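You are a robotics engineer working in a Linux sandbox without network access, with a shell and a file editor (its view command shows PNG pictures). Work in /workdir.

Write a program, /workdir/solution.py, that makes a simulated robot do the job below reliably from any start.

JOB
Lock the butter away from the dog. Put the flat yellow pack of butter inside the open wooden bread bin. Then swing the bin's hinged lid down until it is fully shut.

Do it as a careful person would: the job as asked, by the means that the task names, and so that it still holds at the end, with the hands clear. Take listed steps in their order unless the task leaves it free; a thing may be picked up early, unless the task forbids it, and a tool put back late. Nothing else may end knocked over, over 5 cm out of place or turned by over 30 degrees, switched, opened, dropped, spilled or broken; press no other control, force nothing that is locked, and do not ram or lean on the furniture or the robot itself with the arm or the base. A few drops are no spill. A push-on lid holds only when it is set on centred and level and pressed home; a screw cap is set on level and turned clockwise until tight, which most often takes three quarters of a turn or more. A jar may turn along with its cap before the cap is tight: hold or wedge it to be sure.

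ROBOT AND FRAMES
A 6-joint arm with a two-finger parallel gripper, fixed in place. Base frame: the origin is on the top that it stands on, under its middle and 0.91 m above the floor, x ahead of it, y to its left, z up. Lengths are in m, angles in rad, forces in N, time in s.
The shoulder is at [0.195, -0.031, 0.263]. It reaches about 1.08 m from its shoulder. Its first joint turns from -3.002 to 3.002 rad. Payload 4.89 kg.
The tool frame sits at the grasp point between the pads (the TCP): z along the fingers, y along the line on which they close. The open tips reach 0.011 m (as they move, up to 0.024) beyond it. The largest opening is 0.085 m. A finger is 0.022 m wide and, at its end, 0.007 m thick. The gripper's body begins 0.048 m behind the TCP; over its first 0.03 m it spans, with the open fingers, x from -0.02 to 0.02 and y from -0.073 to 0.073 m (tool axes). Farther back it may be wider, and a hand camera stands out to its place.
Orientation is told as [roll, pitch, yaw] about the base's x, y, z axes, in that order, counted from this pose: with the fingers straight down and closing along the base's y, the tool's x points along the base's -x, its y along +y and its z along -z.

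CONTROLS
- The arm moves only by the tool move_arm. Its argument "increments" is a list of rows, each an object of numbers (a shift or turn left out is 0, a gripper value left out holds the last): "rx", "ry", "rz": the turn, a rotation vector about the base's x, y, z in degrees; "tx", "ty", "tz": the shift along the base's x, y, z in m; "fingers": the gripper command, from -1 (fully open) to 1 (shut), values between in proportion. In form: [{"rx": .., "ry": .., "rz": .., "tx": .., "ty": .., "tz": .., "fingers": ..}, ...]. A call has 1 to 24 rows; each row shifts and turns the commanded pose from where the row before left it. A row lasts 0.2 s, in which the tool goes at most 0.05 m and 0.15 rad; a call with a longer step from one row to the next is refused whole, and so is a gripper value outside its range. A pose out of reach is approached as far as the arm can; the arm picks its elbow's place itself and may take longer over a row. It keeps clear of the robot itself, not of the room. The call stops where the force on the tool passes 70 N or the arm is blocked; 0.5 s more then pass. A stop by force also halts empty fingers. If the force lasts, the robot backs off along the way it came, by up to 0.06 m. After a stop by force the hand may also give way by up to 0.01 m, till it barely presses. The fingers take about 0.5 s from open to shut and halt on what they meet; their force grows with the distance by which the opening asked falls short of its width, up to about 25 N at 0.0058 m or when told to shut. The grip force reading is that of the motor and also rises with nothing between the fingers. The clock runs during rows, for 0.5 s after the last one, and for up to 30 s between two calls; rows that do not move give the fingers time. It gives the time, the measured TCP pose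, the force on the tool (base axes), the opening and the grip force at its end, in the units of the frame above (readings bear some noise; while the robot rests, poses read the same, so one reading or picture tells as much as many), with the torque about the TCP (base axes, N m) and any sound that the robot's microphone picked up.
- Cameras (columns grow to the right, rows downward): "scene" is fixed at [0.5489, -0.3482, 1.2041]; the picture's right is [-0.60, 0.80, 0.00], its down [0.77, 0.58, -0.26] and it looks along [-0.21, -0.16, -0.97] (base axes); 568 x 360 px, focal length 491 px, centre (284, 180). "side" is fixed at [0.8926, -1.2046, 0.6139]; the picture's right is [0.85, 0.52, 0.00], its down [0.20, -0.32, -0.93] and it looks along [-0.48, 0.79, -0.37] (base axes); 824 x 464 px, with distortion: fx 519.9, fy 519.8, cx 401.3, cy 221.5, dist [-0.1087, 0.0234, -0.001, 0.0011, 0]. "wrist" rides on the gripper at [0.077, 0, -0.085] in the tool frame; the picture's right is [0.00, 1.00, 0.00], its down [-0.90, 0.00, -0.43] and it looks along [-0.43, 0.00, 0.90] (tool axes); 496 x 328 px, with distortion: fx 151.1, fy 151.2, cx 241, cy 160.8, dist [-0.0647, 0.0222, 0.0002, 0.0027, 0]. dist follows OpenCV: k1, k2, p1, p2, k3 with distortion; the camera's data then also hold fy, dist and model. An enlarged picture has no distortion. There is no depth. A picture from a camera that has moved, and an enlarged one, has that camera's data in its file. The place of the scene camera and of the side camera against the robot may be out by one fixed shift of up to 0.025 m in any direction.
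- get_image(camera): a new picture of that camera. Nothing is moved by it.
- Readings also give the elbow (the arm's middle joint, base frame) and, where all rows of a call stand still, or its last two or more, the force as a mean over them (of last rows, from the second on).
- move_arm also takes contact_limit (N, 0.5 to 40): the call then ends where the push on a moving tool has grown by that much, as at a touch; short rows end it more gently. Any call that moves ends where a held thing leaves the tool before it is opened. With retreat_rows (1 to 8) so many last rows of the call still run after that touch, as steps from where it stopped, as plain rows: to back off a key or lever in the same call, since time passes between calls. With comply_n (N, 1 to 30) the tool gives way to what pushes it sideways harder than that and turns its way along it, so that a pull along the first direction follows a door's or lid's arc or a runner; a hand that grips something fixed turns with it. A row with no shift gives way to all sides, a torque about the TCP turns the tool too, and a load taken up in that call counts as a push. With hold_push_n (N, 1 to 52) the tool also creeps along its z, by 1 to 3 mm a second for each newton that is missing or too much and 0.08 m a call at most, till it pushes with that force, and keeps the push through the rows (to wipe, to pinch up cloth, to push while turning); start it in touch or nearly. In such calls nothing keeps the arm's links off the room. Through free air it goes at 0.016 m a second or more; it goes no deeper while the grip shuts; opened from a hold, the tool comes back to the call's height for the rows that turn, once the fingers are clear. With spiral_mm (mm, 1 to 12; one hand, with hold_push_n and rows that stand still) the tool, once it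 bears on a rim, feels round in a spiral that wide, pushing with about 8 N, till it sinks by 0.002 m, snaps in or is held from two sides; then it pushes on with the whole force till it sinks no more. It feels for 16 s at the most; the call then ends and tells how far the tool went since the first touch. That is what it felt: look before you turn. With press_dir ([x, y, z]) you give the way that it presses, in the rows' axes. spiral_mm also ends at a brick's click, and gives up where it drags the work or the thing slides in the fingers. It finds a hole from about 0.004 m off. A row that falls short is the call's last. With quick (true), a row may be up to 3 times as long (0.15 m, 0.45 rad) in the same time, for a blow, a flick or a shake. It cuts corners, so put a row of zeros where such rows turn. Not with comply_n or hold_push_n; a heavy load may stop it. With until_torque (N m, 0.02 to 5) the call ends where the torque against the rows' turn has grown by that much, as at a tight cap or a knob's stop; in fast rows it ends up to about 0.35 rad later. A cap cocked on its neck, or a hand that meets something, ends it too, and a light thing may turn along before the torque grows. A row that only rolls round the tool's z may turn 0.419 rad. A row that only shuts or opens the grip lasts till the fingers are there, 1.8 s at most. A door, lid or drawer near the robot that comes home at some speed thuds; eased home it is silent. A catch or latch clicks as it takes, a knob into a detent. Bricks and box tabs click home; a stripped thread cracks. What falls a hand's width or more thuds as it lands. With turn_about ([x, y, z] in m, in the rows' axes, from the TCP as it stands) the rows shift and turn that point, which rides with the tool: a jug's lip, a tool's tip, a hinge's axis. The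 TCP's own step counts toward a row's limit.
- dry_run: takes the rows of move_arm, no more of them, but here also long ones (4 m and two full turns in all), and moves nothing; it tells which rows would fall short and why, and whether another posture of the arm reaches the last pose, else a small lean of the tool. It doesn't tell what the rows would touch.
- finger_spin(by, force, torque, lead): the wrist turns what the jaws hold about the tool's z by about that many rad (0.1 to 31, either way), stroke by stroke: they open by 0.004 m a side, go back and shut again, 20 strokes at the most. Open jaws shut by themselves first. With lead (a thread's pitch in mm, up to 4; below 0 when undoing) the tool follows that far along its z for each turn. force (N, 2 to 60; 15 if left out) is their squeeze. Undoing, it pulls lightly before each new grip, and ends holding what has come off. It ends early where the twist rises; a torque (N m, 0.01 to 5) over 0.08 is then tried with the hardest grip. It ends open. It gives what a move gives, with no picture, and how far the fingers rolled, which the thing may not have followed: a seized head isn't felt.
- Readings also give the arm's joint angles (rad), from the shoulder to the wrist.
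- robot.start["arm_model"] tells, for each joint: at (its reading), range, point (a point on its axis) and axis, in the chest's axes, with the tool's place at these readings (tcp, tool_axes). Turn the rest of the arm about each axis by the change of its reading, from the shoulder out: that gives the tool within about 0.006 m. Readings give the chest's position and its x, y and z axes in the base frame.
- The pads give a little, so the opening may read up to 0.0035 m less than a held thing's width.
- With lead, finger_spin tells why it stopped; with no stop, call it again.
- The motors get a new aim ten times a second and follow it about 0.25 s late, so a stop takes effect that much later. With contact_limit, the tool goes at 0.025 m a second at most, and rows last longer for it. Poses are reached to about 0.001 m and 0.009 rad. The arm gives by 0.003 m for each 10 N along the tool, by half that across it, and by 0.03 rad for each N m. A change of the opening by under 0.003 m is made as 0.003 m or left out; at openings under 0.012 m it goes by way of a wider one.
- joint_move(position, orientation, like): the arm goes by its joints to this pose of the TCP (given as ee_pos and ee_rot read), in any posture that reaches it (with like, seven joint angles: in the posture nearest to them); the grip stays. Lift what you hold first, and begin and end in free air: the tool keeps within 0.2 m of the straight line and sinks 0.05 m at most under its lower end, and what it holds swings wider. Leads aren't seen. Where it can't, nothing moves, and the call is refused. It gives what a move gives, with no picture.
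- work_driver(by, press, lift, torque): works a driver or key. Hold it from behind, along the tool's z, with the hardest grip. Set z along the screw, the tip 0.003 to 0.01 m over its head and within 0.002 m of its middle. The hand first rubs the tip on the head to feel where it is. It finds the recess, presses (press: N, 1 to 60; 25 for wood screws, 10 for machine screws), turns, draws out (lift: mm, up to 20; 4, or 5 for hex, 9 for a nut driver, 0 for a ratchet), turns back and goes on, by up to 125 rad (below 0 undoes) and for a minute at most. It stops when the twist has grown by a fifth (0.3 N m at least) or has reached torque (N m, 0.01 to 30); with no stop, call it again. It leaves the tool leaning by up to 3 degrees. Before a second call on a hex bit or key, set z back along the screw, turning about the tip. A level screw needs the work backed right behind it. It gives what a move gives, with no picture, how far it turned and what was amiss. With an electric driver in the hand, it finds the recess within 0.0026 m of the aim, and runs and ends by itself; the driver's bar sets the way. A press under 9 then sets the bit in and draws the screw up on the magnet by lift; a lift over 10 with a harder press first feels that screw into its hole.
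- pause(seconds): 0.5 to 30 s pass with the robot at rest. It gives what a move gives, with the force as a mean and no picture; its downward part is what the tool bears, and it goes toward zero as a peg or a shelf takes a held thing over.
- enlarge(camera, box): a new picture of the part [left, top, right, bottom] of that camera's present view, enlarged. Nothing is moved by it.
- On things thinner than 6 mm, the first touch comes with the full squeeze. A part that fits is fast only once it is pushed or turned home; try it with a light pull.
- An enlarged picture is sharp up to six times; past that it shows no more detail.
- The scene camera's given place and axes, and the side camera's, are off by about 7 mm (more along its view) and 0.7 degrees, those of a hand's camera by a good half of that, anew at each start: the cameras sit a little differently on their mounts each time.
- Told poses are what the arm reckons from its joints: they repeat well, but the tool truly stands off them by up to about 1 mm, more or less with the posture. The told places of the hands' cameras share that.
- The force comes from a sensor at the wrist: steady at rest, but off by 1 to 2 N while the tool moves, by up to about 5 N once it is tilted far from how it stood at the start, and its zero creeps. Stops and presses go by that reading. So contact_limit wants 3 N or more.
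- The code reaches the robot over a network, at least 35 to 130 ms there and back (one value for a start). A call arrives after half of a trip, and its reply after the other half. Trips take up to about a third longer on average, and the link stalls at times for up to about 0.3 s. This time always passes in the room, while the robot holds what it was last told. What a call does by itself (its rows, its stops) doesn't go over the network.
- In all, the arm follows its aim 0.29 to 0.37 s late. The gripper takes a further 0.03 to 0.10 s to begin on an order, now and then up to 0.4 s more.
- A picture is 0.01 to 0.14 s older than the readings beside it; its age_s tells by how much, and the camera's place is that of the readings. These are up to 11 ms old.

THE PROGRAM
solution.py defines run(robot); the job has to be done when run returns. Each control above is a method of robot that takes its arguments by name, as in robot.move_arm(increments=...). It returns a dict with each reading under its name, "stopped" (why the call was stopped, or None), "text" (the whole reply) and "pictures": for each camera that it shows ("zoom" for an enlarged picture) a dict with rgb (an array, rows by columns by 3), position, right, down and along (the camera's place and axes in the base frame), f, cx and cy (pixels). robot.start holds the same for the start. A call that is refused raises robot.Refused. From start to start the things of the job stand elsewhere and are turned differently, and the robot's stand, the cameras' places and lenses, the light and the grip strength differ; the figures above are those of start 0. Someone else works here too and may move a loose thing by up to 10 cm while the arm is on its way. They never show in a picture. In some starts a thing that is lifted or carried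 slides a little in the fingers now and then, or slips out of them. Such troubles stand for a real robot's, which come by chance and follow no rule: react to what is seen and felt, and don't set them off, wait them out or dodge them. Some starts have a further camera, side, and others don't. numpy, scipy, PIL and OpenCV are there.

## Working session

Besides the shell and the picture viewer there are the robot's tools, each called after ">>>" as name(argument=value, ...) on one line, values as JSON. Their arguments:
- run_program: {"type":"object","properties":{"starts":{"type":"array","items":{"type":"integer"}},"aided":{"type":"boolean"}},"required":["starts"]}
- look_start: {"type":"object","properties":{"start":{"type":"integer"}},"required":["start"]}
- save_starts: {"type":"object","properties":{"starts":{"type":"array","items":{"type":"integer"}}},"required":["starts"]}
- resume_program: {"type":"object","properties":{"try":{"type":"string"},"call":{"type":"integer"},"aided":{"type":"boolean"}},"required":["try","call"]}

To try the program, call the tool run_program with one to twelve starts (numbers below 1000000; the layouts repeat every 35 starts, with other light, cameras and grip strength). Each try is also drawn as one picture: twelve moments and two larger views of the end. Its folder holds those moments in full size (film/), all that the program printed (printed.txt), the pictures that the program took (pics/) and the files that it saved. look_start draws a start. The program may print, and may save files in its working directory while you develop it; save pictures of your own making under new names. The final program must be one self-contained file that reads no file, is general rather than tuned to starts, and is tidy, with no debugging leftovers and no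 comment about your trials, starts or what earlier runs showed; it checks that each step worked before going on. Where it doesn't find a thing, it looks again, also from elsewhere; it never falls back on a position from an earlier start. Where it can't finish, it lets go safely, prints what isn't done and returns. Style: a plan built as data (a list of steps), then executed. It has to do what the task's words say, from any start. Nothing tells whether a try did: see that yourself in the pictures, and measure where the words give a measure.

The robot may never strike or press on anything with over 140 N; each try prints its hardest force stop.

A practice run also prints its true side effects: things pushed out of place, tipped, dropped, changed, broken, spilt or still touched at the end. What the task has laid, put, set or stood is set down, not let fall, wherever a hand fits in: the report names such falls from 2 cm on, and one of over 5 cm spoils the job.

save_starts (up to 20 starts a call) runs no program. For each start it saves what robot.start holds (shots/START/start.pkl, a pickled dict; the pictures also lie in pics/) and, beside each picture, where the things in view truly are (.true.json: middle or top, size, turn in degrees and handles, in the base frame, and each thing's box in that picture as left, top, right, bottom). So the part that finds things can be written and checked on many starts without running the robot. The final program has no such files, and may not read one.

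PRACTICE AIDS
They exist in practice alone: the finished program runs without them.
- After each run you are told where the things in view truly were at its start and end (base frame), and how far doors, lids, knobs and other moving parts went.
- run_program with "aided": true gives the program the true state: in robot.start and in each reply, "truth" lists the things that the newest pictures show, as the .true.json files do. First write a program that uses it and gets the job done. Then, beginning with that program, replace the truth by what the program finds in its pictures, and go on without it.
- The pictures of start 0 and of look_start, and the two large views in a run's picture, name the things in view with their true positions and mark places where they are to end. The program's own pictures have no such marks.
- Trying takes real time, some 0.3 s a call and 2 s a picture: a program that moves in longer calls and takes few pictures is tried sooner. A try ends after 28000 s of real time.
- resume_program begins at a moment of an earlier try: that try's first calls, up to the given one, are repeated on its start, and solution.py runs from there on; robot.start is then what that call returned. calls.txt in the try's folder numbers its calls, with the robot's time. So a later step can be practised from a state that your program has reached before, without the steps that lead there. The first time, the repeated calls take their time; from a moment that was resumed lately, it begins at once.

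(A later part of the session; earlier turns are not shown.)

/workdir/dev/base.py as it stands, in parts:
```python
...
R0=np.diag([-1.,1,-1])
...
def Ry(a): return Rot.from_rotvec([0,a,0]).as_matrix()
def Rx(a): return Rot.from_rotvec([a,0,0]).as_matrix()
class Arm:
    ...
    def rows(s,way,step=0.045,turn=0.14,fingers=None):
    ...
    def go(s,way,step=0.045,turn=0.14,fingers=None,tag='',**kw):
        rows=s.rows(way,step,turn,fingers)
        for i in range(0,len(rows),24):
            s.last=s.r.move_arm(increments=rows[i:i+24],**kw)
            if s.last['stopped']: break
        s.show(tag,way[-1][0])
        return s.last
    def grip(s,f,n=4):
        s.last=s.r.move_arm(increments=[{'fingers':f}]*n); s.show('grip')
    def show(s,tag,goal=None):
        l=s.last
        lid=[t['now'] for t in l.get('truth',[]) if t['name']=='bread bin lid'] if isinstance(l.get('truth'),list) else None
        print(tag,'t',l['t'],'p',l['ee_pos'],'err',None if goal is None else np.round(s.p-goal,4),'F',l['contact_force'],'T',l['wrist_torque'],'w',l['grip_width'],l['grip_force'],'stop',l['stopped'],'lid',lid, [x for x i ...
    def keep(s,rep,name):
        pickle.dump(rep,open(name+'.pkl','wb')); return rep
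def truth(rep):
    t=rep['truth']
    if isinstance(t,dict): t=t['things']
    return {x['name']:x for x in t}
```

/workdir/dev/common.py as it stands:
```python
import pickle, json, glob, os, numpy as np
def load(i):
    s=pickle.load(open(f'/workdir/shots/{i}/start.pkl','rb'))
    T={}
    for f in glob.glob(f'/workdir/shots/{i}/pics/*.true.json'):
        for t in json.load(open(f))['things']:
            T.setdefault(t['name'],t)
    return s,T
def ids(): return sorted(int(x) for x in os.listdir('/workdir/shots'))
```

View /workdir/view/a.png

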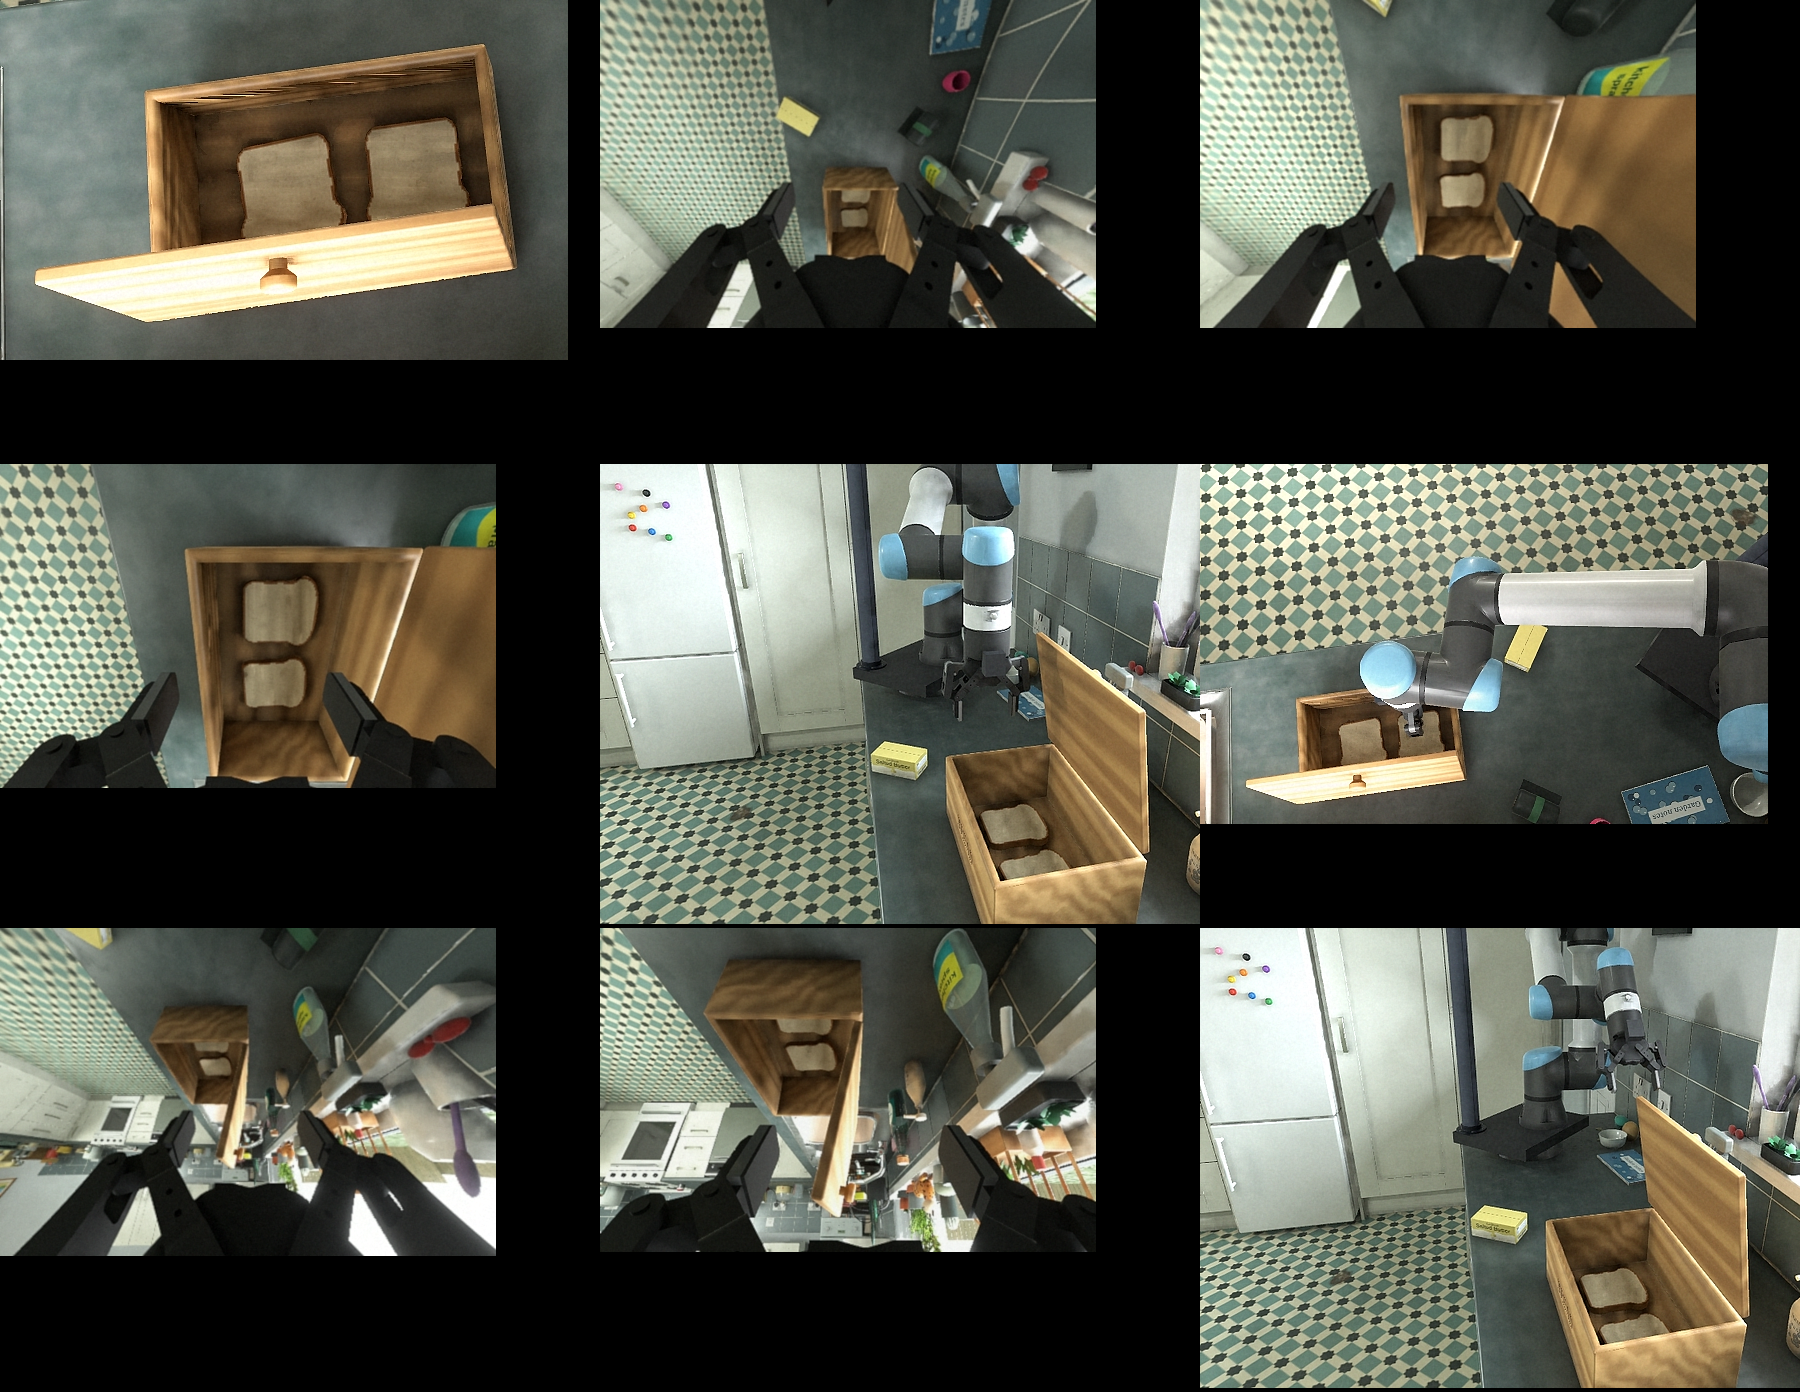

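```bash
cd /workdir; cat >> dev/common.py <<'E'
import cv2
from scipy.spatial.transform import Rotation as Rot
def Rz(a): return Rot.from_rotvec([0,0,a]).as_matrix()
def proj(p,X):
    X=np.atleast_2d(X)-p['position']; x=X@p['right']; y=X@p['down']; z=X@p['along']; x=x/z;y=y/z
    if 'dist' in p:
        k1,k2,p1,p2,k3=p['dist']; r=x*x+y*y; g=1+k1*r+k2*r*r+k3*r**3
        x,y=x*g+2*p1*x*y+p2*(r+2*x*x), y*g+p1*(r+2*y*y)+2*p2*x*y
    return np.c_[p['f']*x+p['cx'],p.get('fy',p['f'])*y+p['cy']]
def draw(im,p,segs,k,col=(0,255,0)):
    for a,b in segs:
        P=np.linspace(a,b,12)
        if ((P-p['position'])@p['along']).min()<0.02: continue
        q=proj(p,P); cv2.polylines(im,[np.int32((q*k-0.5)*16)],False,col,1,cv2.LINE_AA,4)
def boxsegs(lo,hi):
    import itertools
    C=[np.array(c) for c in itertools.product(*zip(lo,hi))]
    return [(a,b) for i,a in enumerate(C) for b in C[i+1:] if (a!=b).sum()==1]
E
cd dev; cat > ov.py <<'E'
from common import *
c=np.array([0.629,-0.573,0]);B=Rz(-np.pi/4)
a=np.radians(80); L=np.array([[1,0,0],[0,-np.cos(a),np.sin(a)],[0,np.sin(a),np.cos(a)]]).T
segs=boxsegs([-.17,-.11,0],[.17,.11,.14])+boxsegs([-.158,-.098,.012],[.158,.098,.14])
segs+=[(L@p+[0,.11,.144],L@q+[0,.11,.144]) for p,q in boxsegs([-.17,0,-.004],[.17,.22,.008])]
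segs=[(B@p+c,B@q+c) for p,q in segs]
ims=[]
for n in ['e0','e2','e4','e5']:
    p=list(pickle.load(open(f'../runs/004_start0/{n}.pkl','rb'))['pictures'].values())[0]
    k=2; im=cv2.resize(p['rgb'][:,:,::-1].copy(),None,fx=k,fy=k,interpolation=cv2.INTER_CUBIC); draw(im,p,segs,k)
    o=np.zeros((720,1050,3),np.uint8)
    if n=='e5': im=im[200:,500:]
    q=im[:720,:1050]; o[:q.shape[0],:q.shape[1]]=q; ims.append(o)
cv2.imwrite('../view/a.png',np.vstack([np.hstack(ims[:2]),np.hstack(ims[2:])]))
E
python3 ov.py
```

```text
(no output)
```

View /workdir/view/a.png

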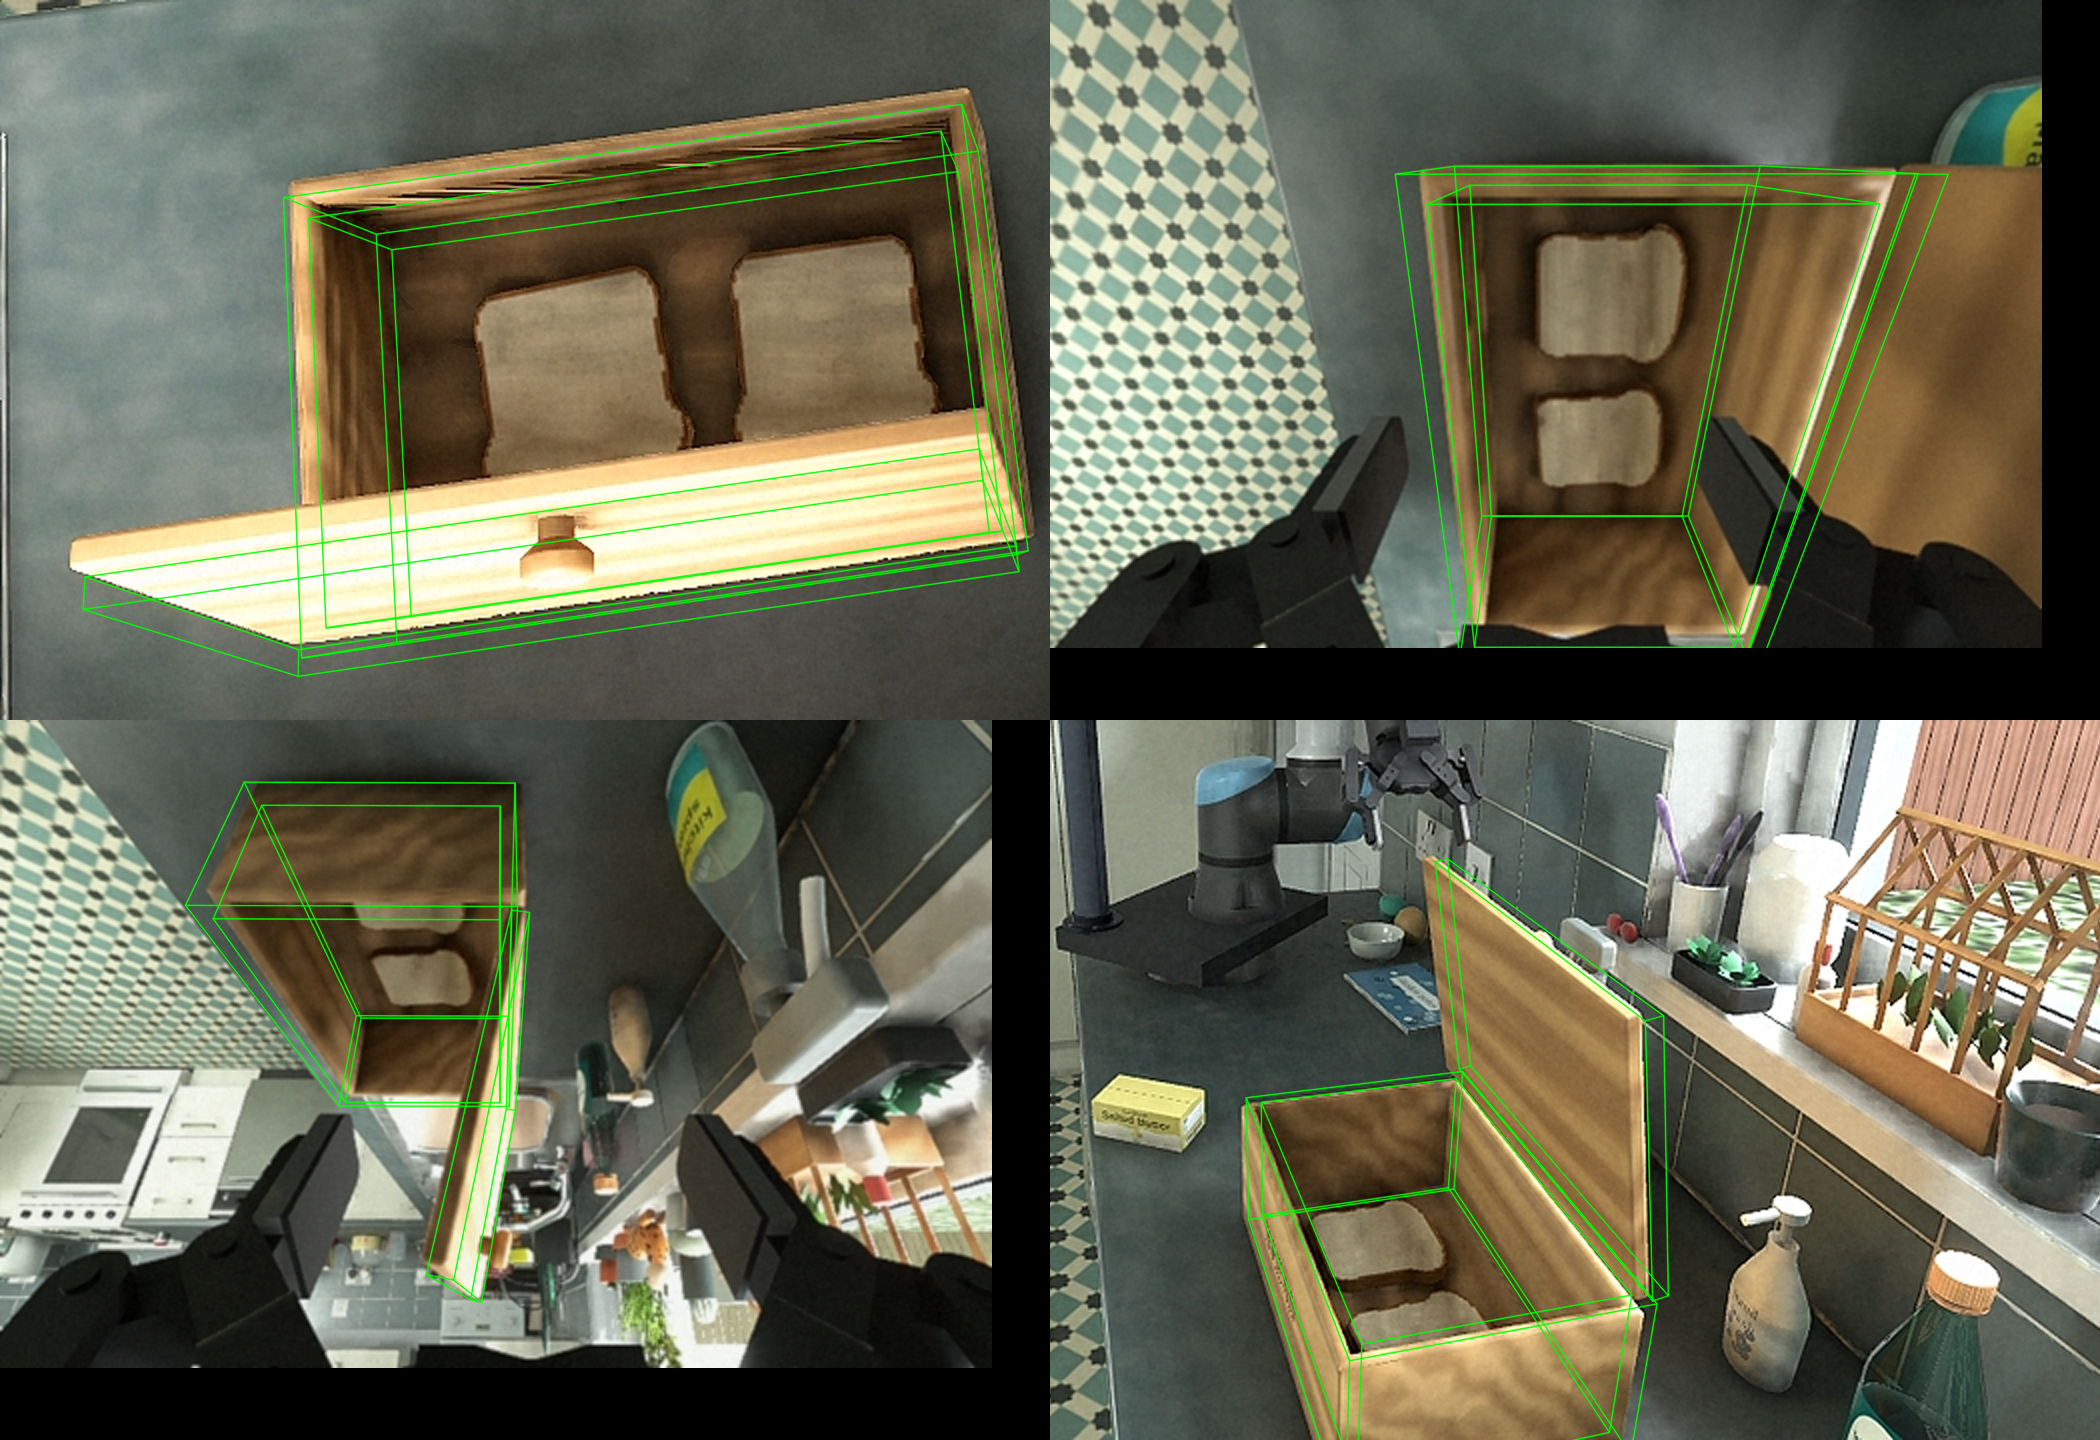

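```bash
cd /workdir; cat dev/base.py > solution.py; cat >> solution.py <<'E'
def run(robot):
    a=Arm(robot)
    T=truth(robot.start); b=T['bread bin inside']; c=np.array(b['top']); c[2]=0; yaw=np.radians(b['yaw']); B=Rz(yaw)
    W=lambda u,v,z: c+B@[u,v,z]
    def lid(u,r,n,ang):
        ang=np.radians(ang); return W(u,0.11-r*np.cos(ang)+n*np.sin(ang),0.144+r*np.sin(ang)+n*np.cos(ang))
    R=B@Rx(-0.3)@Ry(-0.5)@R0
    tip=lambda p: p-R[:,2]*0.02
    a.go([(W(-0.25,0.05,0.46),R),(tip(lid(-0.12,0.27,0.03,80)),R)],fingers=1,tag='above')
    a.go([(tip(lid(-0.12,0.195,0.03,80)),R)],tag='behind')
    a.keep(robot.enlarge(camera='side',box=[300,20,700,245]),'e0')
    for ang in [80,75,70,65,60,55,50,40,30,20,10,5,2,0]:
        a.go([(tip(lid(-0.12,0.195,0.010,ang)),R)],step=0.006,tag=f'ang {ang}')
        if ang in(70,50,20,0): a.keep(robot.enlarge(camera='side',box=[250,60,750,460]),f'e{ang}')
        a.last=robot.pause(seconds=0.7); a.show('   rest')
    a.go([(a.p+[0,0,0.1],R)])
E
```

```text
(no output)
```

>>> run_program(starts=[0], aided=true)

```text
start 0: the program ran to its end; ended at 44 s after 36 calls; force stops 0; side effects: none; picture: runs/005_start0/film.png
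truly, at the start (base frame, m): salted butter box middle [0.249, -0.453, 0.023], turned -167.0 degrees; bread bin inside top [0.629, -0.573, 0.012], turned -45.0 degrees; bread bin lid middle [0.689, -0.513, 0.253], turned to 80.0 degrees (shut 0.0, open 88.0)
truly, at the end (base frame, m): salted butter box middle [0.249, -0.453, 0.023], turned -167.0 degrees; bread bin inside top [0.629, -0.573, 0.012], turned -45.0 degrees; bread bin lid middle [0.628, -0.574, 0.138], turned to 0.1 degrees (shut 0.0, open 88.0); slice of bread middle [0.576, -0.521, 0.019]; bread bin middle [0.629, -0.573, 0.065], turned -45.0 degrees; slice of bread middle [0.671, -0.616, 0.019]; spray trigger middle [0.65, -0.24, 0.213], turned to -0.0 degrees (shut 0.0, open 22.0); kitchen spray bottle middle [0.674, -0.264, 0.134], turned -45.0 degrees; bin liner roll middle [0.534, -0.215, 0.028], turned -77.0 degrees; succulent tray middle [0.798, -0.253, 0.239], turned -45.0 degrees; soap plunger middle [0.894, -0.478, 0.151], slid to -0.0 (shut 0.0, open 0.014); red ribbon bow middle [0.678, -0.149, 0.235], turned -45.0 degrees; lavender stalk middle [0.732, -0.162, 0.314], turned -46.0 degrees
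truly, parts that move: bread bin lid turns from 0 (shut) to 88 (open) degrees: 80 at the start, 0.1 to 80 on the way, 0.1 at the end; soap plunger slides from 0 (shut) to 14 (open) mm: -0 at the start, -0 to -0 on the way, -0 at the end; spray trigger turns from 0 (shut) to 22 (open) degrees: -0 at the start, -0 to -0 on the way, -0 at the end; window top drawer slides from 0 (shut) to 420 (open) mm: 0 at the start, 0 to 0 on the way, 0 at the end
4, 0.03, -0.03] w 0.0 20.0 stop None lid [55.1] []
   rest t 20.0 p [0.5455, -0.473, 0.3263] err None F [0.5, 0.7, 0.5] T [0.03, 0.01, -0.01] w 0.0 20.2 stop None lid [55.1] []
ang 50 t 21.3 p [0.5355, -0.4833, 0.3163] err [-0.0001 -0.0002 -0.0003] F [0.3, 1.2, 1.4] T [-0.01, 0.04, -0.02] w 0.0 20.2 stop None lid [50.0] []
   rest t 22.6 p [0.5355, -0.4833, 0.3162] err None F [0.1, 0.6, 0.9] T [0.0, 0.06, -0.02] w 0.0 19.5 stop None lid [50.0] []
ang 40 t 24.5 p [0.5173, -0.5008, 0.2941] err [-0.0004  0.0002  0.0003] F [0.7, 0.8, 1.6] T [0.12, 0.09, -0.05] w 0.0 20.3 stop None lid [40.2] []
   rest t 25.7 p [0.5173, -0.501, 0.294] err None F [0.7, 0.0, 1.1] T [0.11, 0.12, -0.06] w 0.0 20.1 stop None lid [40.1] []
ang 30 t 27.6 p [0.5025, -0.5155, 0.2671] err [-0.0004  0.0003  0.0002] F [0.3, 0.1, 0.8] T [0.07, 0.08, -0.03] w 0.0 20.4 stop None lid [30.2] []
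   rest t 28.9 p [0.5026, -0.5155, 0.2674] err None F [0.5, 0.7, 0.6] T [-0.02, 0.1, -0.06] w 0.0 20.7 stop None lid [30.2] []
ang 20 t 30.8 p [0.4926, -0.5273, 0.2366] err [ 0.0009 -0.0002 -0.0003] F [0.7, 0.0, 0.7] T [0.06, 0.09, -0.02] w 0.0 20.5 stop None lid [20.4] []
   rest t 32.1 p [0.4925, -0.5273, 0.2364] err None F [0.3, -0.1, 0.3] T [0.06, 0.08, -0.01] w 0.0 19.9 stop None lid [20.3] []
ang 10 t 34.0 p [0.4838, -0.5343, 0.2048] err [-0.0005  0.0002  0.0003] F [0.1, 0.5, 0.6] T [-0.02, 0.02, 0.0] w 0.0 20.8 stop None lid [10.4] []
   rest t 35.2 p [0.4837, -0.5343, 0.2048] err None F [0.1, 0.3, 0.1] T [-0.03, 0.04, -0.01] w 0.0 20.1 stop None lid [10.3] []
ang 5 t 36.5 p [0.4822, -0.5367, 0.1877] err [ 0.0001 -0.     -0.    ] F [0.4, -0.3, 1.6] T [0.17, 0.08, 0.0] w 0.0 20.2 stop None lid [5.3] []
   rest t 37.7 p [0.4821, -0.5367, 0.1875] err None F [0.2, -0.7, 1.0] T [0.18, 0.08, 0.01] w 0.0 20.5 stop None lid [5.2] []
ang 2 t 38.8 p [0.4814, -0.5376, 0.1781] err [ 0.0001 -0.0001  0.0005] F [0.0, -0.6, 1.4] T [0.2, 0.07, 0.02] w 0.0 20.8 stop None lid [2.4] []
   rest t 40.1 p [0.4815, -0.5376, 0.1781] err None F [0.1, -0.6, 1.2] T [0.19, 0.06, 0.02] w 0.0 20.0 stop None lid [2.4] []
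ang 0 t 41.2 p [0.4806, -0.5379, 0.1701] err [-0.0003 -0.0001 -0.0007] F [0.1, 0.5, 0.7] T [0.01, 0.04, -0.01] w 0.0 20.3 stop None lid [0.1] []
   rest t 42.5 p [0.4806, -0.538, 0.1701] err None F [0.1, 0.6, 0.6] T [-0.01, 0.05, -0.01] w 0.0 19.6 stop None lid [0.1] []
 t 43.8 p [0.4806, -0.5382, 0.2703] err [ 0.     -0.0002  0.0002] F [-0.6, 0.5, -0.1] T [-0.03, -0.04, 0.02] w 0.0 20.3 stop None lid [0.1] []
```

```bash
cd /workdir; head -14 runs/005_start0/printed.txt; cat > dev/show.py <<'E'
import sys,pickle,cv2,numpy as np
d=sys.argv[1]; ims=[]
for n in sys.argv[2:]:
    if n.endswith('.png'): ims.append(cv2.imread(f'{d}/{n}')); continue
    for k,p in pickle.load(open(f'{d}/{n}.pkl','rb'))['pictures'].items(): ims.append(p['rgb'][:,:,::-1])
h=max(i.shape[0] for i in ims); w=max(i.shape[1] for i in ims); c=min(len(ims),2 if w>700 else 3)
o=np.zeros((h*((len(ims)+c-1)//c),w*c,3),np.uint8)
for k,i in enumerate(ims): o[k//c*h:k//c*h+i.shape[0],k%c*w:k%c*w+i.shape[1]]=i
cv2.imwrite('/workdir/view/a.png',o)
E
python3 dev/show.py runs/005_start0 e0 e70 e20 e0
```

```text
above t 3.3 p [0.6071, -0.4108, 0.4315] err [ 0.0005  0.0014 -0.0004] F [-0.5, 0.5, 0.3] T [-0.03, -0.03, -0.01] w 0.0 20.3 stop None lid [80.0] []
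behind t 4.4 p [0.615, -0.404, 0.3584] err [-0.0008 -0.001   0.0004] F [0.0, 0.6, 0.8] T [-0.01, 0.05, 0.0] w 0.0 20.7 stop None lid [80.0] []
ang 80 t 6.0 p [0.6022, -0.4163, 0.3542] err [ 0.0004  0.0006 -0.0003] F [-0.2, 0.3, 0.7] T [0.04, 0.02, 0.02] w 0.0 20.7 stop None lid [80.0] []
   rest t 7.2 p [0.6022, -0.4162, 0.3542] err None F [0.1, 0.2, 1.1] T [0.08, 0.07, 0.0] w 0.0 20.2 stop None lid [80.0] []
ang 75 t 8.6 p [0.59, -0.4287, 0.3516] err [ 0.      0.0001 -0.0001] F [2.1, 1.5, -0.5] T [-0.05, 0.03, -0.03] w 0.0 20.2 stop None lid [75.0] []
   rest t 9.8 p [0.5898, -0.4288, 0.3516] err None F [1.3, 0.7, -0.2] T [-0.03, 0.07, -0.04] w 0.0 20.2 stop None lid [74.9] []
ang 70 t 11.1 p [0.5786, -0.4402, 0.3476] err [0.0003 0.0002 0.0002] F [2.1, 1.9, 0.1] T [0.02, 0.11, -0.07] w 0.0 19.9 stop None lid [70.2] []
   rest t 12.4 p [0.5784, -0.4404, 0.3477] err None F [1.3, 1.2, 0.3] T [0.0, 0.11, -0.07] w 0.0 20.4 stop None lid [70.2] []
ang 65 t 13.7 p [0.5671, -0.4519, 0.3416] err [ 0.0001 -0.0001 -0.0001] F [2.3, 1.5, 0.6] T [0.03, 0.1, -0.07] w 0.0 20.3 stop None lid [65.2] []
   rest t 14.9 p [0.567, -0.452, 0.3416] err None F [1.6, 1.3, 0.4] T [-0.02, 0.08, -0.05] w 0.0 20.2 stop None lid [65.1] []
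ang 60 t 16.2 p [0.5562, -0.4629, 0.335] err [ 0.0002 -0.0002  0.0004] F [1.1, 0.7, 1.1] T [0.09, 0.07, -0.04] w 0.0 20.2 stop None lid [60.3] []
   rest t 17.5 p [0.5561, -0.463, 0.3349] err None F [0.8, 0.4, 0.7] T [0.08, 0.09, -0.05] w 0.0 19.9 stop None lid [60.2] []
ang 55 t 18.8 p [0.5455, -0.473, 0.3264] err [-0.      0.0002  0.0002] F [1.1, 1.4, 0.9] T [0.04, 0.03, -0.03] w 0.0 20.0 stop None lid [55.1] []
   rest t 20.0 p [0.5455, -0.473, 0.3263] err None F [0.5, 0.7, 0.5] T [0.03, 0.01, -0.01] w 0.0 20.2 stop None lid [55.1] []
```

View /workdir/runs/005_start0/film.png

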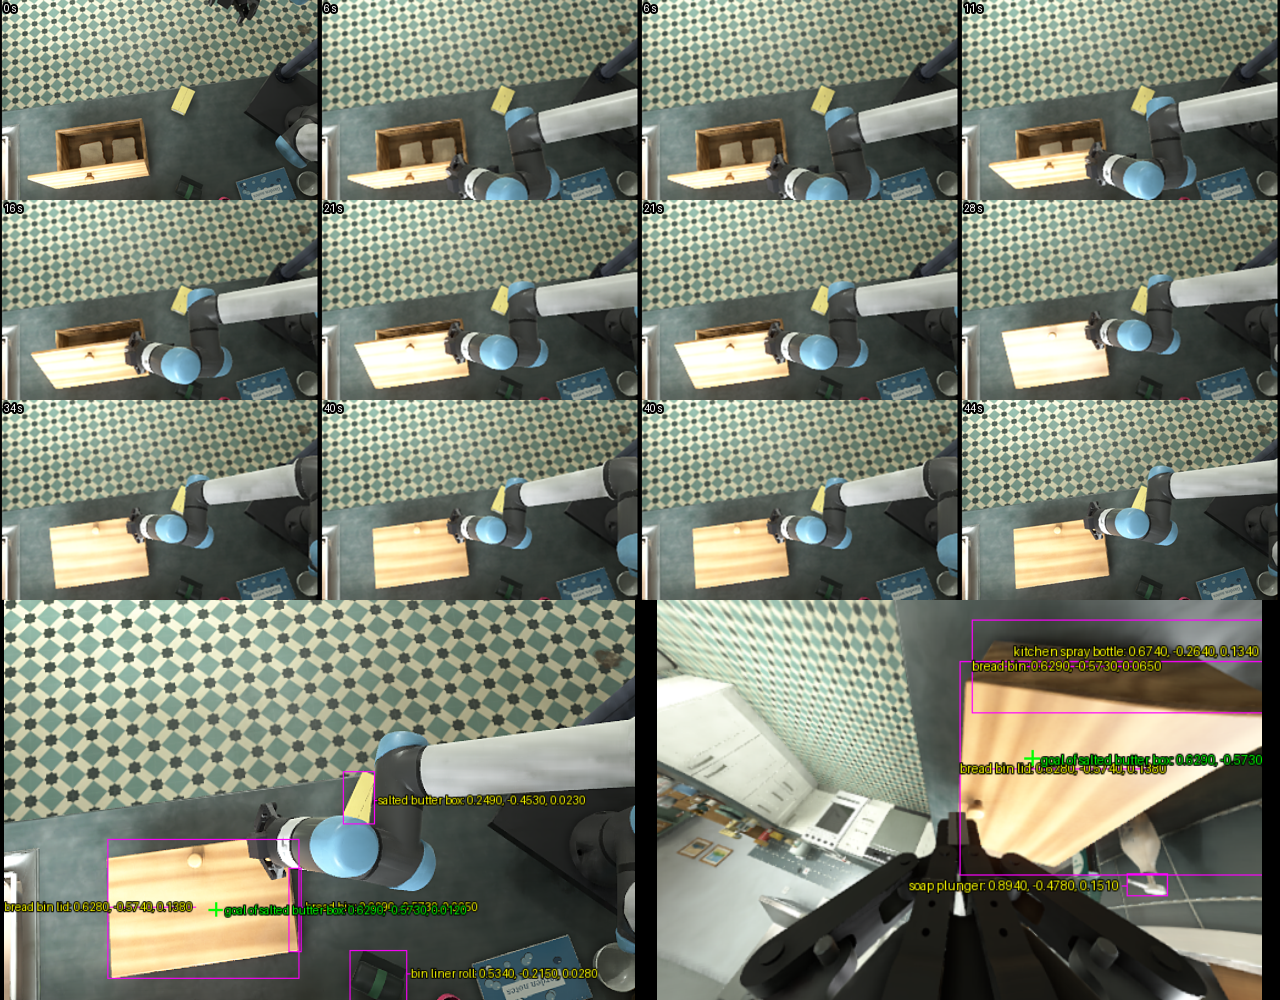

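```bash
cd /workdir; cat dev/base.py > solution.py; cat >> solution.py <<'E'
def run(robot):
    a=Arm(robot)
    T=truth(robot.start); b=T['bread bin inside']; c=np.array(b['top']); c[2]=0; yaw=np.radians(b['yaw']); B=Rz(yaw)
    W=lambda u,v,z: c+B@[u,v,z]
    a.go([(W(-0.25,-0.1,0.25),B@Rz(np.pi/2)@R0)],tag='show')
    a.keep(robot.enlarge(camera='side',box=[240,0,560,260]),'e0')
    a.go([(W(-0.25,-0.1,0.25),B@R0)],tag='show')
    a.keep(robot.enlarge(camera='side',box=[240,0,560,260]),'e1')
    t=truth(a.last)['salted butter box']; p=np.array(t['centre']); y=np.radians(t['yaw']); y=yaw+(y-yaw+np.pi/2)%np.pi-np.pi/2
    R=Rz(y)@R0
    print(robot.dry_run(increments=a.rows([(W(0.3,0,0.3),R),(W(-0.8,0,0.1),R)],step=1,turn=1))['text'])
    print(robot.dry_run(increments=a.rows([(p+[0,0,0.1],R),(p,R)],step=1,turn=1)))
    a.go([(p+[0,0,0.1],R)],tag='hover'); a.keep(robot.get_image(camera='wrist'),'w0')
    a.go([(p+[0,0,0.005],R)],step=0.015,tag='down'); a.keep(robot.get_image(camera='wrist'),'w1')
    a.last=robot.pause(seconds=0.5); a.show('rest')
    a.grip(1,1); a.last=robot.pause(seconds=0.5); a.show('rest'); print(truth(a.last)['salted butter box'])
    a.go([(p+[0,0,0.05],R)],step=0.015,tag='lift'); a.last=robot.pause(seconds=1); a.show('rest'); a.keep(robot.get_image(camera='wrist'),'w2')
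    R=B@R0
    a.go([(W(-0.28,-0.02,0.08),R),(W(-0.28,-0.02,0.20),R),(W(-0.04,-0.02,0.20),R)],step=0.03,tag='over'); a.keep(robot.get_image(camera='wrist'),'w3')
    a.go([(W(-0.01,-0.008,0.12),R),(W(-0.01,-0.005,0.065),R)],step=0.015,tag='in'); a.keep(robot.get_image(camera='wrist'),'w4')
    a.last=robot.pause(seconds=1); a.show('rest'); f0=a.last['contact_force'][2]
    for k in range(25):
        a.last=robot.move_arm(increments=[{'tz':-0.001},{},{},{}]); a.show('step')
        if a.last['contact_force'][2]-f0>3.5: break
    a.keep(robot.enlarge(camera='side',box=[300,200,620,460]),'e2')
    a.keep(robot.get_image(camera='scene'),'s2')
    print(truth(a.last))
    a.grip(-0.85); a.go([(a.p+[0,0,0.06],R),(W(-0.06,-0.03,0.2),R)],step=0.02,tag='out'); a.keep(robot.get_image(camera='wrist'),'w5')
E
```

```text
(no output)
```

>>> run_program(starts=[0], aided=true)

```text
start 0: the program ran to its end; ended at 53 s after 40 calls; force stops 0; side effects: none; picture: runs/006_start0/film.png
truly, at the start (base frame, m): salted butter box middle [0.249, -0.453, 0.023], turned -167.0 degrees; bread bin inside top [0.629, -0.573, 0.012], turned -45.0 degrees; bread bin lid middle [0.689, -0.513, 0.253], turned to 80.0 degrees (shut 0.0, open 88.0)
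truly, at the end (base frame, m): salted butter box middle [0.618, -0.57, 0.047], turned 134.0 degrees; bread bin inside top [0.629, -0.573, 0.012], turned -45.0 degrees; bread bin lid middle [0.689, -0.513, 0.253], turned to 80.0 degrees (shut 0.0, open 88.0); bread bin middle [0.629, -0.573, 0.065], turned -45.0 degrees; slice of bread middle [0.576, -0.521, 0.019]; slice of bread middle [0.671, -0.616, 0.019]; kitchen spray bottle middle [0.674, -0.264, 0.134], turned -45.0 degrees; spray trigger middle [0.65, -0.24, 0.213], turned to -0.0 degrees (shut 0.0, open 22.0); soap plunger middle [0.894, -0.478, 0.151], slid to -0.0 (shut 0.0, open 0.014); hand soap bottle middle [0.898, -0.474, 0.063], turned -45.0 degrees; succulent tray middle [0.798, -0.253, 0.239], turned -45.0 degrees; bin liner roll middle [0.534, -0.215, 0.028], turned -77.0 degrees; plant food dropper bottle middle [0.877, -0.283, 0.265], turned -45.0 degrees; red ribbon bow middle [0.678, -0.149, 0.235], turned -45.0 degrees; washing-up liquid cap middle [0.993, -0.597, 0.219], turned -45.0 degrees; lavender stalk middle [0.732, -0.162, 0.314], turned -46.0 degrees
truly, parts that move: bread bin lid turns from 0 (shut) to 88 (open) degrees: 80 at the start, 80 to 80 on the way, 80 at the end; spray trigger turns from 0 (shut) to 22 (open) degrees: -0 at the start, -0 to -0 on the way, -0 at the end; left cupboard right door turns from 0 (shut) to 100 (open) degrees: 0 at the start, 0 to 0 on the way, 0 at the end; soap plunger slides from 0 (shut) to 14 (open) mm: -0 at the start, -0 to -0 on the way, -0 at the end; window top drawer slides from 0 (shut) to 420 (open) mm: 0 at the start, 0 to 0 on the way, 0 at the end
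ead bin lid': {'name': 'bread bin lid', 'centre': [0.689, -0.513, 0.253], 'handles': [[0.696, -0.506, 0.334]], 'moves': 'turns', 'axis': [-0.71, 0.71, 0.0], 'pivot': [0.707, -0.495, 0.144], 'now': 80.0, 'shut_open': [0.0, 88.0]}, 'bread bin': {'name': 'bread bin', 'centre': [0.629, -0.573, 0.065], 'size': [0.34, 0.22, 0.13], 'yaw': -45.0, 'tilt': 0, 'foot_top_z': [0.0, 0.13]}, 'slice of bread': {'name': 'slice of bread', 'centre': [0.671, -0.616, 0.019], 'corners': [[0.739, -0.615, 0.016], [0.668, -0.548, 0.019], [0.603, -0.628, 0.023], [0.672, -0.685, 0.015]], 'top_z': 0.025}, 'hand soap bottle': {'name': 'hand soap bottle', 'centre': [0.898, -0.474, 0.063], 'size': [0.071, 0.047, 0.125], 'yaw': -45.0, 'tilt': 0, 'foot_top_z': [0.0, 0.125]}, 'soap plunger': {'name': 'soap plunger', 'centre': [0.894, -0.478, 0.151], 'handles': [[0.898, -0.474, 0.158]], 'moves': 'slides', 'axis': [0.0, 0.0, -1.0], 'now': -0.0, 'shut_open': [0.0, 0.014]}, 'kitchen spray bottle': {'name': 'kitchen spray bottle', 'centre': [0.674, -0.264, 0.134], 'size': [0.092, 0.05, 0.268], 'yaw': -45.0, 'tilt': 0, 'foot_top_z': [0.0, 0.268]}, 'bin liner roll': {'name': 'bin liner roll', 'centre': [0.534, -0.215, 0.028], 'size': [0.1, 0.078, 0.056], 'yaw': -77.0, 'tilt': 0, 'foot_top_z': [0.0, 0.056]}, 'spray trigger': {'name': 'spray trigger', 'centre': [0.65, -0.24, 0.213], 'handles': [[0.646, -0.236, 0.2]], 'moves': 'turns', 'axis': [-0.71, -0.71, 0.0], 'pivot': [0.657, -0.247, 0.24], 'now': -0.0, 'shut_open': [0.0, 22.0]}, 'washing-up liquid bottle': {'name': 'washing-up liquid bottle', 'centre': [0.993, -0.597, 0.112], 'size': [0.079, 0.052, 0.223], 'yaw': -45.0, 'tilt': 0, 'foot_top_z': [0.0, 0.223]}, 'succulent tray': {'name': 'succulent tray', 'centre': [0.798, -0.253, 0.239], 'size': [0.1, 0.05, 0.028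], 'yaw': -45.0, 'tilt': 0, 'foot_top_z': [0.225, 0.253]}, 'washing-up liquid cap': {'name': 'washing-up liquid cap', 'centre': [0.993, -0.597, 0.219], 'size': [0.032, 0.032, 0.016], 'yaw': -45.0, 'tilt': 0, 'foot_top_z': [0.211, 0.227]}, 'plant food dropper bottle': {'name': 'plant food dropper bottle', 'centre': [0.877, -0.283, 0.265], 'size': [0.028, 0.028, 0.08], 'yaw': -45.0, 'tilt': 0, 'foot_top_z': [0.225, 0.305]}}
grip t 50.2 p [0.6181, -0.5692, 0.053] err None F [-0.1, -0.3, 0.8] T [0.03, 0.0, 0.01] w 0.0784 0.1 stop None lid [80.0] []
out t 52.7 p [0.565, -0.5521, 0.1984] err [-0.0004 -0.0003 -0.0016] F [0.8, 0.3, 0.5] T [-0.04, 0.14, 0.0] w 0.0784 0.1 stop None lid [80.0] []
```

```bash
cd /workdir; cut -c1-420 runs/006_start0/printed.txt; python3 dev/show.py runs/006_start0 e0 e1 e2 s2; cp view/a.png view/b.png; python3 dev/show.py runs/006_start0 w0 w1 w2 w3 w4 w5
```

```text
show t 2.5 p [0.3815, -0.4666, 0.2501] err [-0.      0.0003  0.0001] F [-0.1, -0.6, 0.6] T [0.08, -0.01, 0.02] w 0.0853 0.0 stop None lid [80.0] []
show t 5.7 p [0.3813, -0.4666, 0.25] err [-0.0002  0.0003  0.    ] F [0.0, -0.3, 0.5] T [0.03, 0.0, 0.0] w 0.0853 0.1 stop None lid [80.0] []
would fall short: row 2, 3, 4 (row 2: joint 3 at its end (1 is at the shoulder); short by 0.228 m and 0.401 rad; no clear posture reaches the last pose from here)
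{'stopped': None, 'text': 'every row is in reach', 'every row is in reach': '', 'truth': [{'name': 'salted butter box', 'centre': [0.249, -0.453, 0.023], 'size': [0.11, 0.065, 0.045], 'yaw': -167.0, 'tilt': 0, 'foot_top_z': [0.0, 0.045]}, {'name': 'bread bin inside', 'top': [0.629, -0.573, 0.012], 'size': [0.3, 0.18], 'yaw': -45.0}, {'name': 'bread bin lid', 'centre': [0.689, -0.513, 0.253], 'handles': [[0.696, -0.50
hover t 8.1 p [0.2493, -0.4537, 0.1235] err [ 0.0003 -0.0007  0.0005] F [-0.1, 0.1, 1.0] T [-0.02, 0.01, 0.02] w 0.0853 0.0 stop None lid [80.0] []
down t 10.3 p [0.2497, -0.4527, 0.0279] err [ 0.0007  0.0003 -0.0001] F [0.2, -0.5, 0.5] T [0.07, 0.03, 0.03] w 0.0853 0.1 stop None lid [80.0] []
rest t 11.3 p [0.2496, -0.4528, 0.0281] err None F [0.1, -0.5, 0.5] T [0.07, 0.01, 0.03] w 0.0853 0.0 stop None lid [80.0] []
grip t 13.1 p [0.2497, -0.4526, 0.0282] err None F [0.8, -0.5, 1.2] T [0.08, 0.18, 0.02] w 0.0651 24.8 stop None lid [80.0] []
rest t 14.2 p [0.2496, -0.4527, 0.0282] err None F [-0.6, -0.3, 0.6] T [0.07, -0.04, 0.03] w 0.0651 25.0 stop None lid [80.0] []
{'name': 'salted butter box', 'centre': [0.249, -0.453, 0.023], 'size': [0.11, 0.065, 0.045], 'yaw': -167.0, 'tilt': 0, 'foot_top_z': [0.0, 0.045]}
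lift t 15.6 p [0.2486, -0.4527, 0.0724] err [-0.0004  0.0003 -0.0006] F [-0.1, 0.3, -2.6] T [-0.05, -0.01, 0.0] w 0.0651 24.6 stop None lid [80.0] []
rest t 17.1 p [0.249, -0.453, 0.0728] err None F [-0.3, -0.2, -2.4] T [0.01, -0.04, -0.02] w 0.0651 24.9 stop None lid [80.0] []
over t 22.3 p [0.5869, -0.5597, 0.1995] err [ 0.0003 -0.0008 -0.0005] F [0.2, -0.2, -2.3] T [0.02, 0.04, -0.01] w 0.0651 24.9 stop None lid [80.0] []
in t 25.0 p [0.6183, -0.5693, 0.0654] err [-0.0001  0.0002  0.0004] F [0.0, -1.0, -1.4] T [0.14, 0.02, 0.01] w 0.0651 24.4 stop None lid [80.0] []
rest t 26.6 p [0.6183, -0.5694, 0.0655] err None F [-0.2, -0.8, -1.5] T [0.1, -0.02, 0.01] w 0.0651 24.9 stop None lid [80.0] []
step t 28.1 p [0.6184, -0.5694, 0.0641] err None F [-0.1, -0.2, -1.3] T [0.04, -0.01, 0.02] w 0.0651 24.6 stop None lid [80.0] []
step t 29.6 p [0.6185, -0.5693, 0.0633] err None F [-0.2, -0.3, -1.4] T [0.04, -0.03, 0.01] w 0.0651 24.4 stop None lid [80.0] []
step t 31.1 p [0.6185, -0.5692, 0.0622] err None F [-0.2, -0.1, -1.1] T [0.01, -0.02, 0.01] w 0.0651 24.9 stop None lid [80.0] []
step t 32.6 p [0.6186, -0.5692, 0.0615] err None F [-0.1, -0.2, -1.4] T [0.04, -0.01, 0.0] w 0.0651 25.1 stop None lid [80.0] []
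step t 34.1 p [0.6186, -0.569, 0.0603] err None F [-0.1, 0.5, -1.7] T [-0.07, 0.0, -0.01] w 0.0651 24.8 stop None lid [80.0] []
step t 35.6 p [0.6185, -0.5692, 0.0593] err None F [-0.3, 0.2, -1.8] T [-0.03, -0.04, 0.0] w 0.0651 24.4 stop None lid [80.0] []
step t 37.1 p [0.6185, -0.5691, 0.0586] err None F [-0.3, 0.0, -2.1] T [0.0, -0.02, -0.01] w 0.0651 24.5 stop None lid [80.0] []
step t 38.6 p [0.6185, -0.569, 0.0576] err None F [0.1, -0.3, -1.8] T [0.03, 0.03, 0.01] w 0.0651 24.0 stop None lid [80.0] []
step t 40.1 p [0.6185, -0.569, 0.0564] err None F [-0.4, -0.4, -1.7] T [0.07, -0.06, 0.03] w 0.0651 24.7 stop None lid [80.0] []
step t 41.6 p [0.6185, -0.5689, 0.0554] err None F [-0.4, -0.6, -1.7] T [0.08, -0.05, 0.01] w 0.0651 24.5 stop None lid [80.0] []
step t 43.1 p [0.6185, -0.5688, 0.0544] err None F [-0.1, -0.8, -1.5] T [0.09, -0.01, 0.02] w 0.0651 25.0 stop None lid [80.0] []
step t 44.6 p [0.6185, -0.5689, 0.0535] err None F [-0.2, -0.3, -1.5] T [0.03, 0.0, 0.02] w 0.0651 24.5 stop None lid [80.0] []
step t 46.1 p [0.6186, -0.569, 0.053] err None F [0.0, -0.3, 0.2] T [0.03, 0.03, 0.01] w 0.0651 24.5 stop None lid [80.0] []
step t 47.6 p [0.6181, -0.5693, 0.0526] err None F [1.3, 0.1, 2.3] T [0.05, 0.0, 0.01] w 0.0651 24.1 stop None lid [80.0] []
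{'salted butter box': {'name': 'salted butter box', 'centre': [0.618, -0.57, 0.047], 'size': [0.11, 0.065, 0.045], 'yaw': 134.0, 'tilt': 0, 'foot_top_z': [0.024, 0.07]}, 'bread bin inside': {'name': 'bread bin inside', 'top': [0.629, -0.573, 0.012], 'size': [0.3, 0.18], 'yaw': -45.0}, 'bread bin lid': {'name': 'bread bin lid', 'centre': [0.689, -0.513, 0.253], 'handles': [[0.696, -0.506, 0.334]], 'moves': 'turns', 'a
grip t 50.2 p [0.6181, -0.5692, 0.053] err None F [-0.1, -0.3, 0.8] T [0.03, 0.0, 0.01] w 0.0784 0.1 stop None lid [80.0] []
out t 52.7 p [0.565, -0.5521, 0.1984] err [-0.0004 -0.0003 -0.0016] F [0.8, 0.3, 0.5] T [-0.04, 0.14, 0.0] w 0.0784 0.1 stop None lid [80.0] []
```

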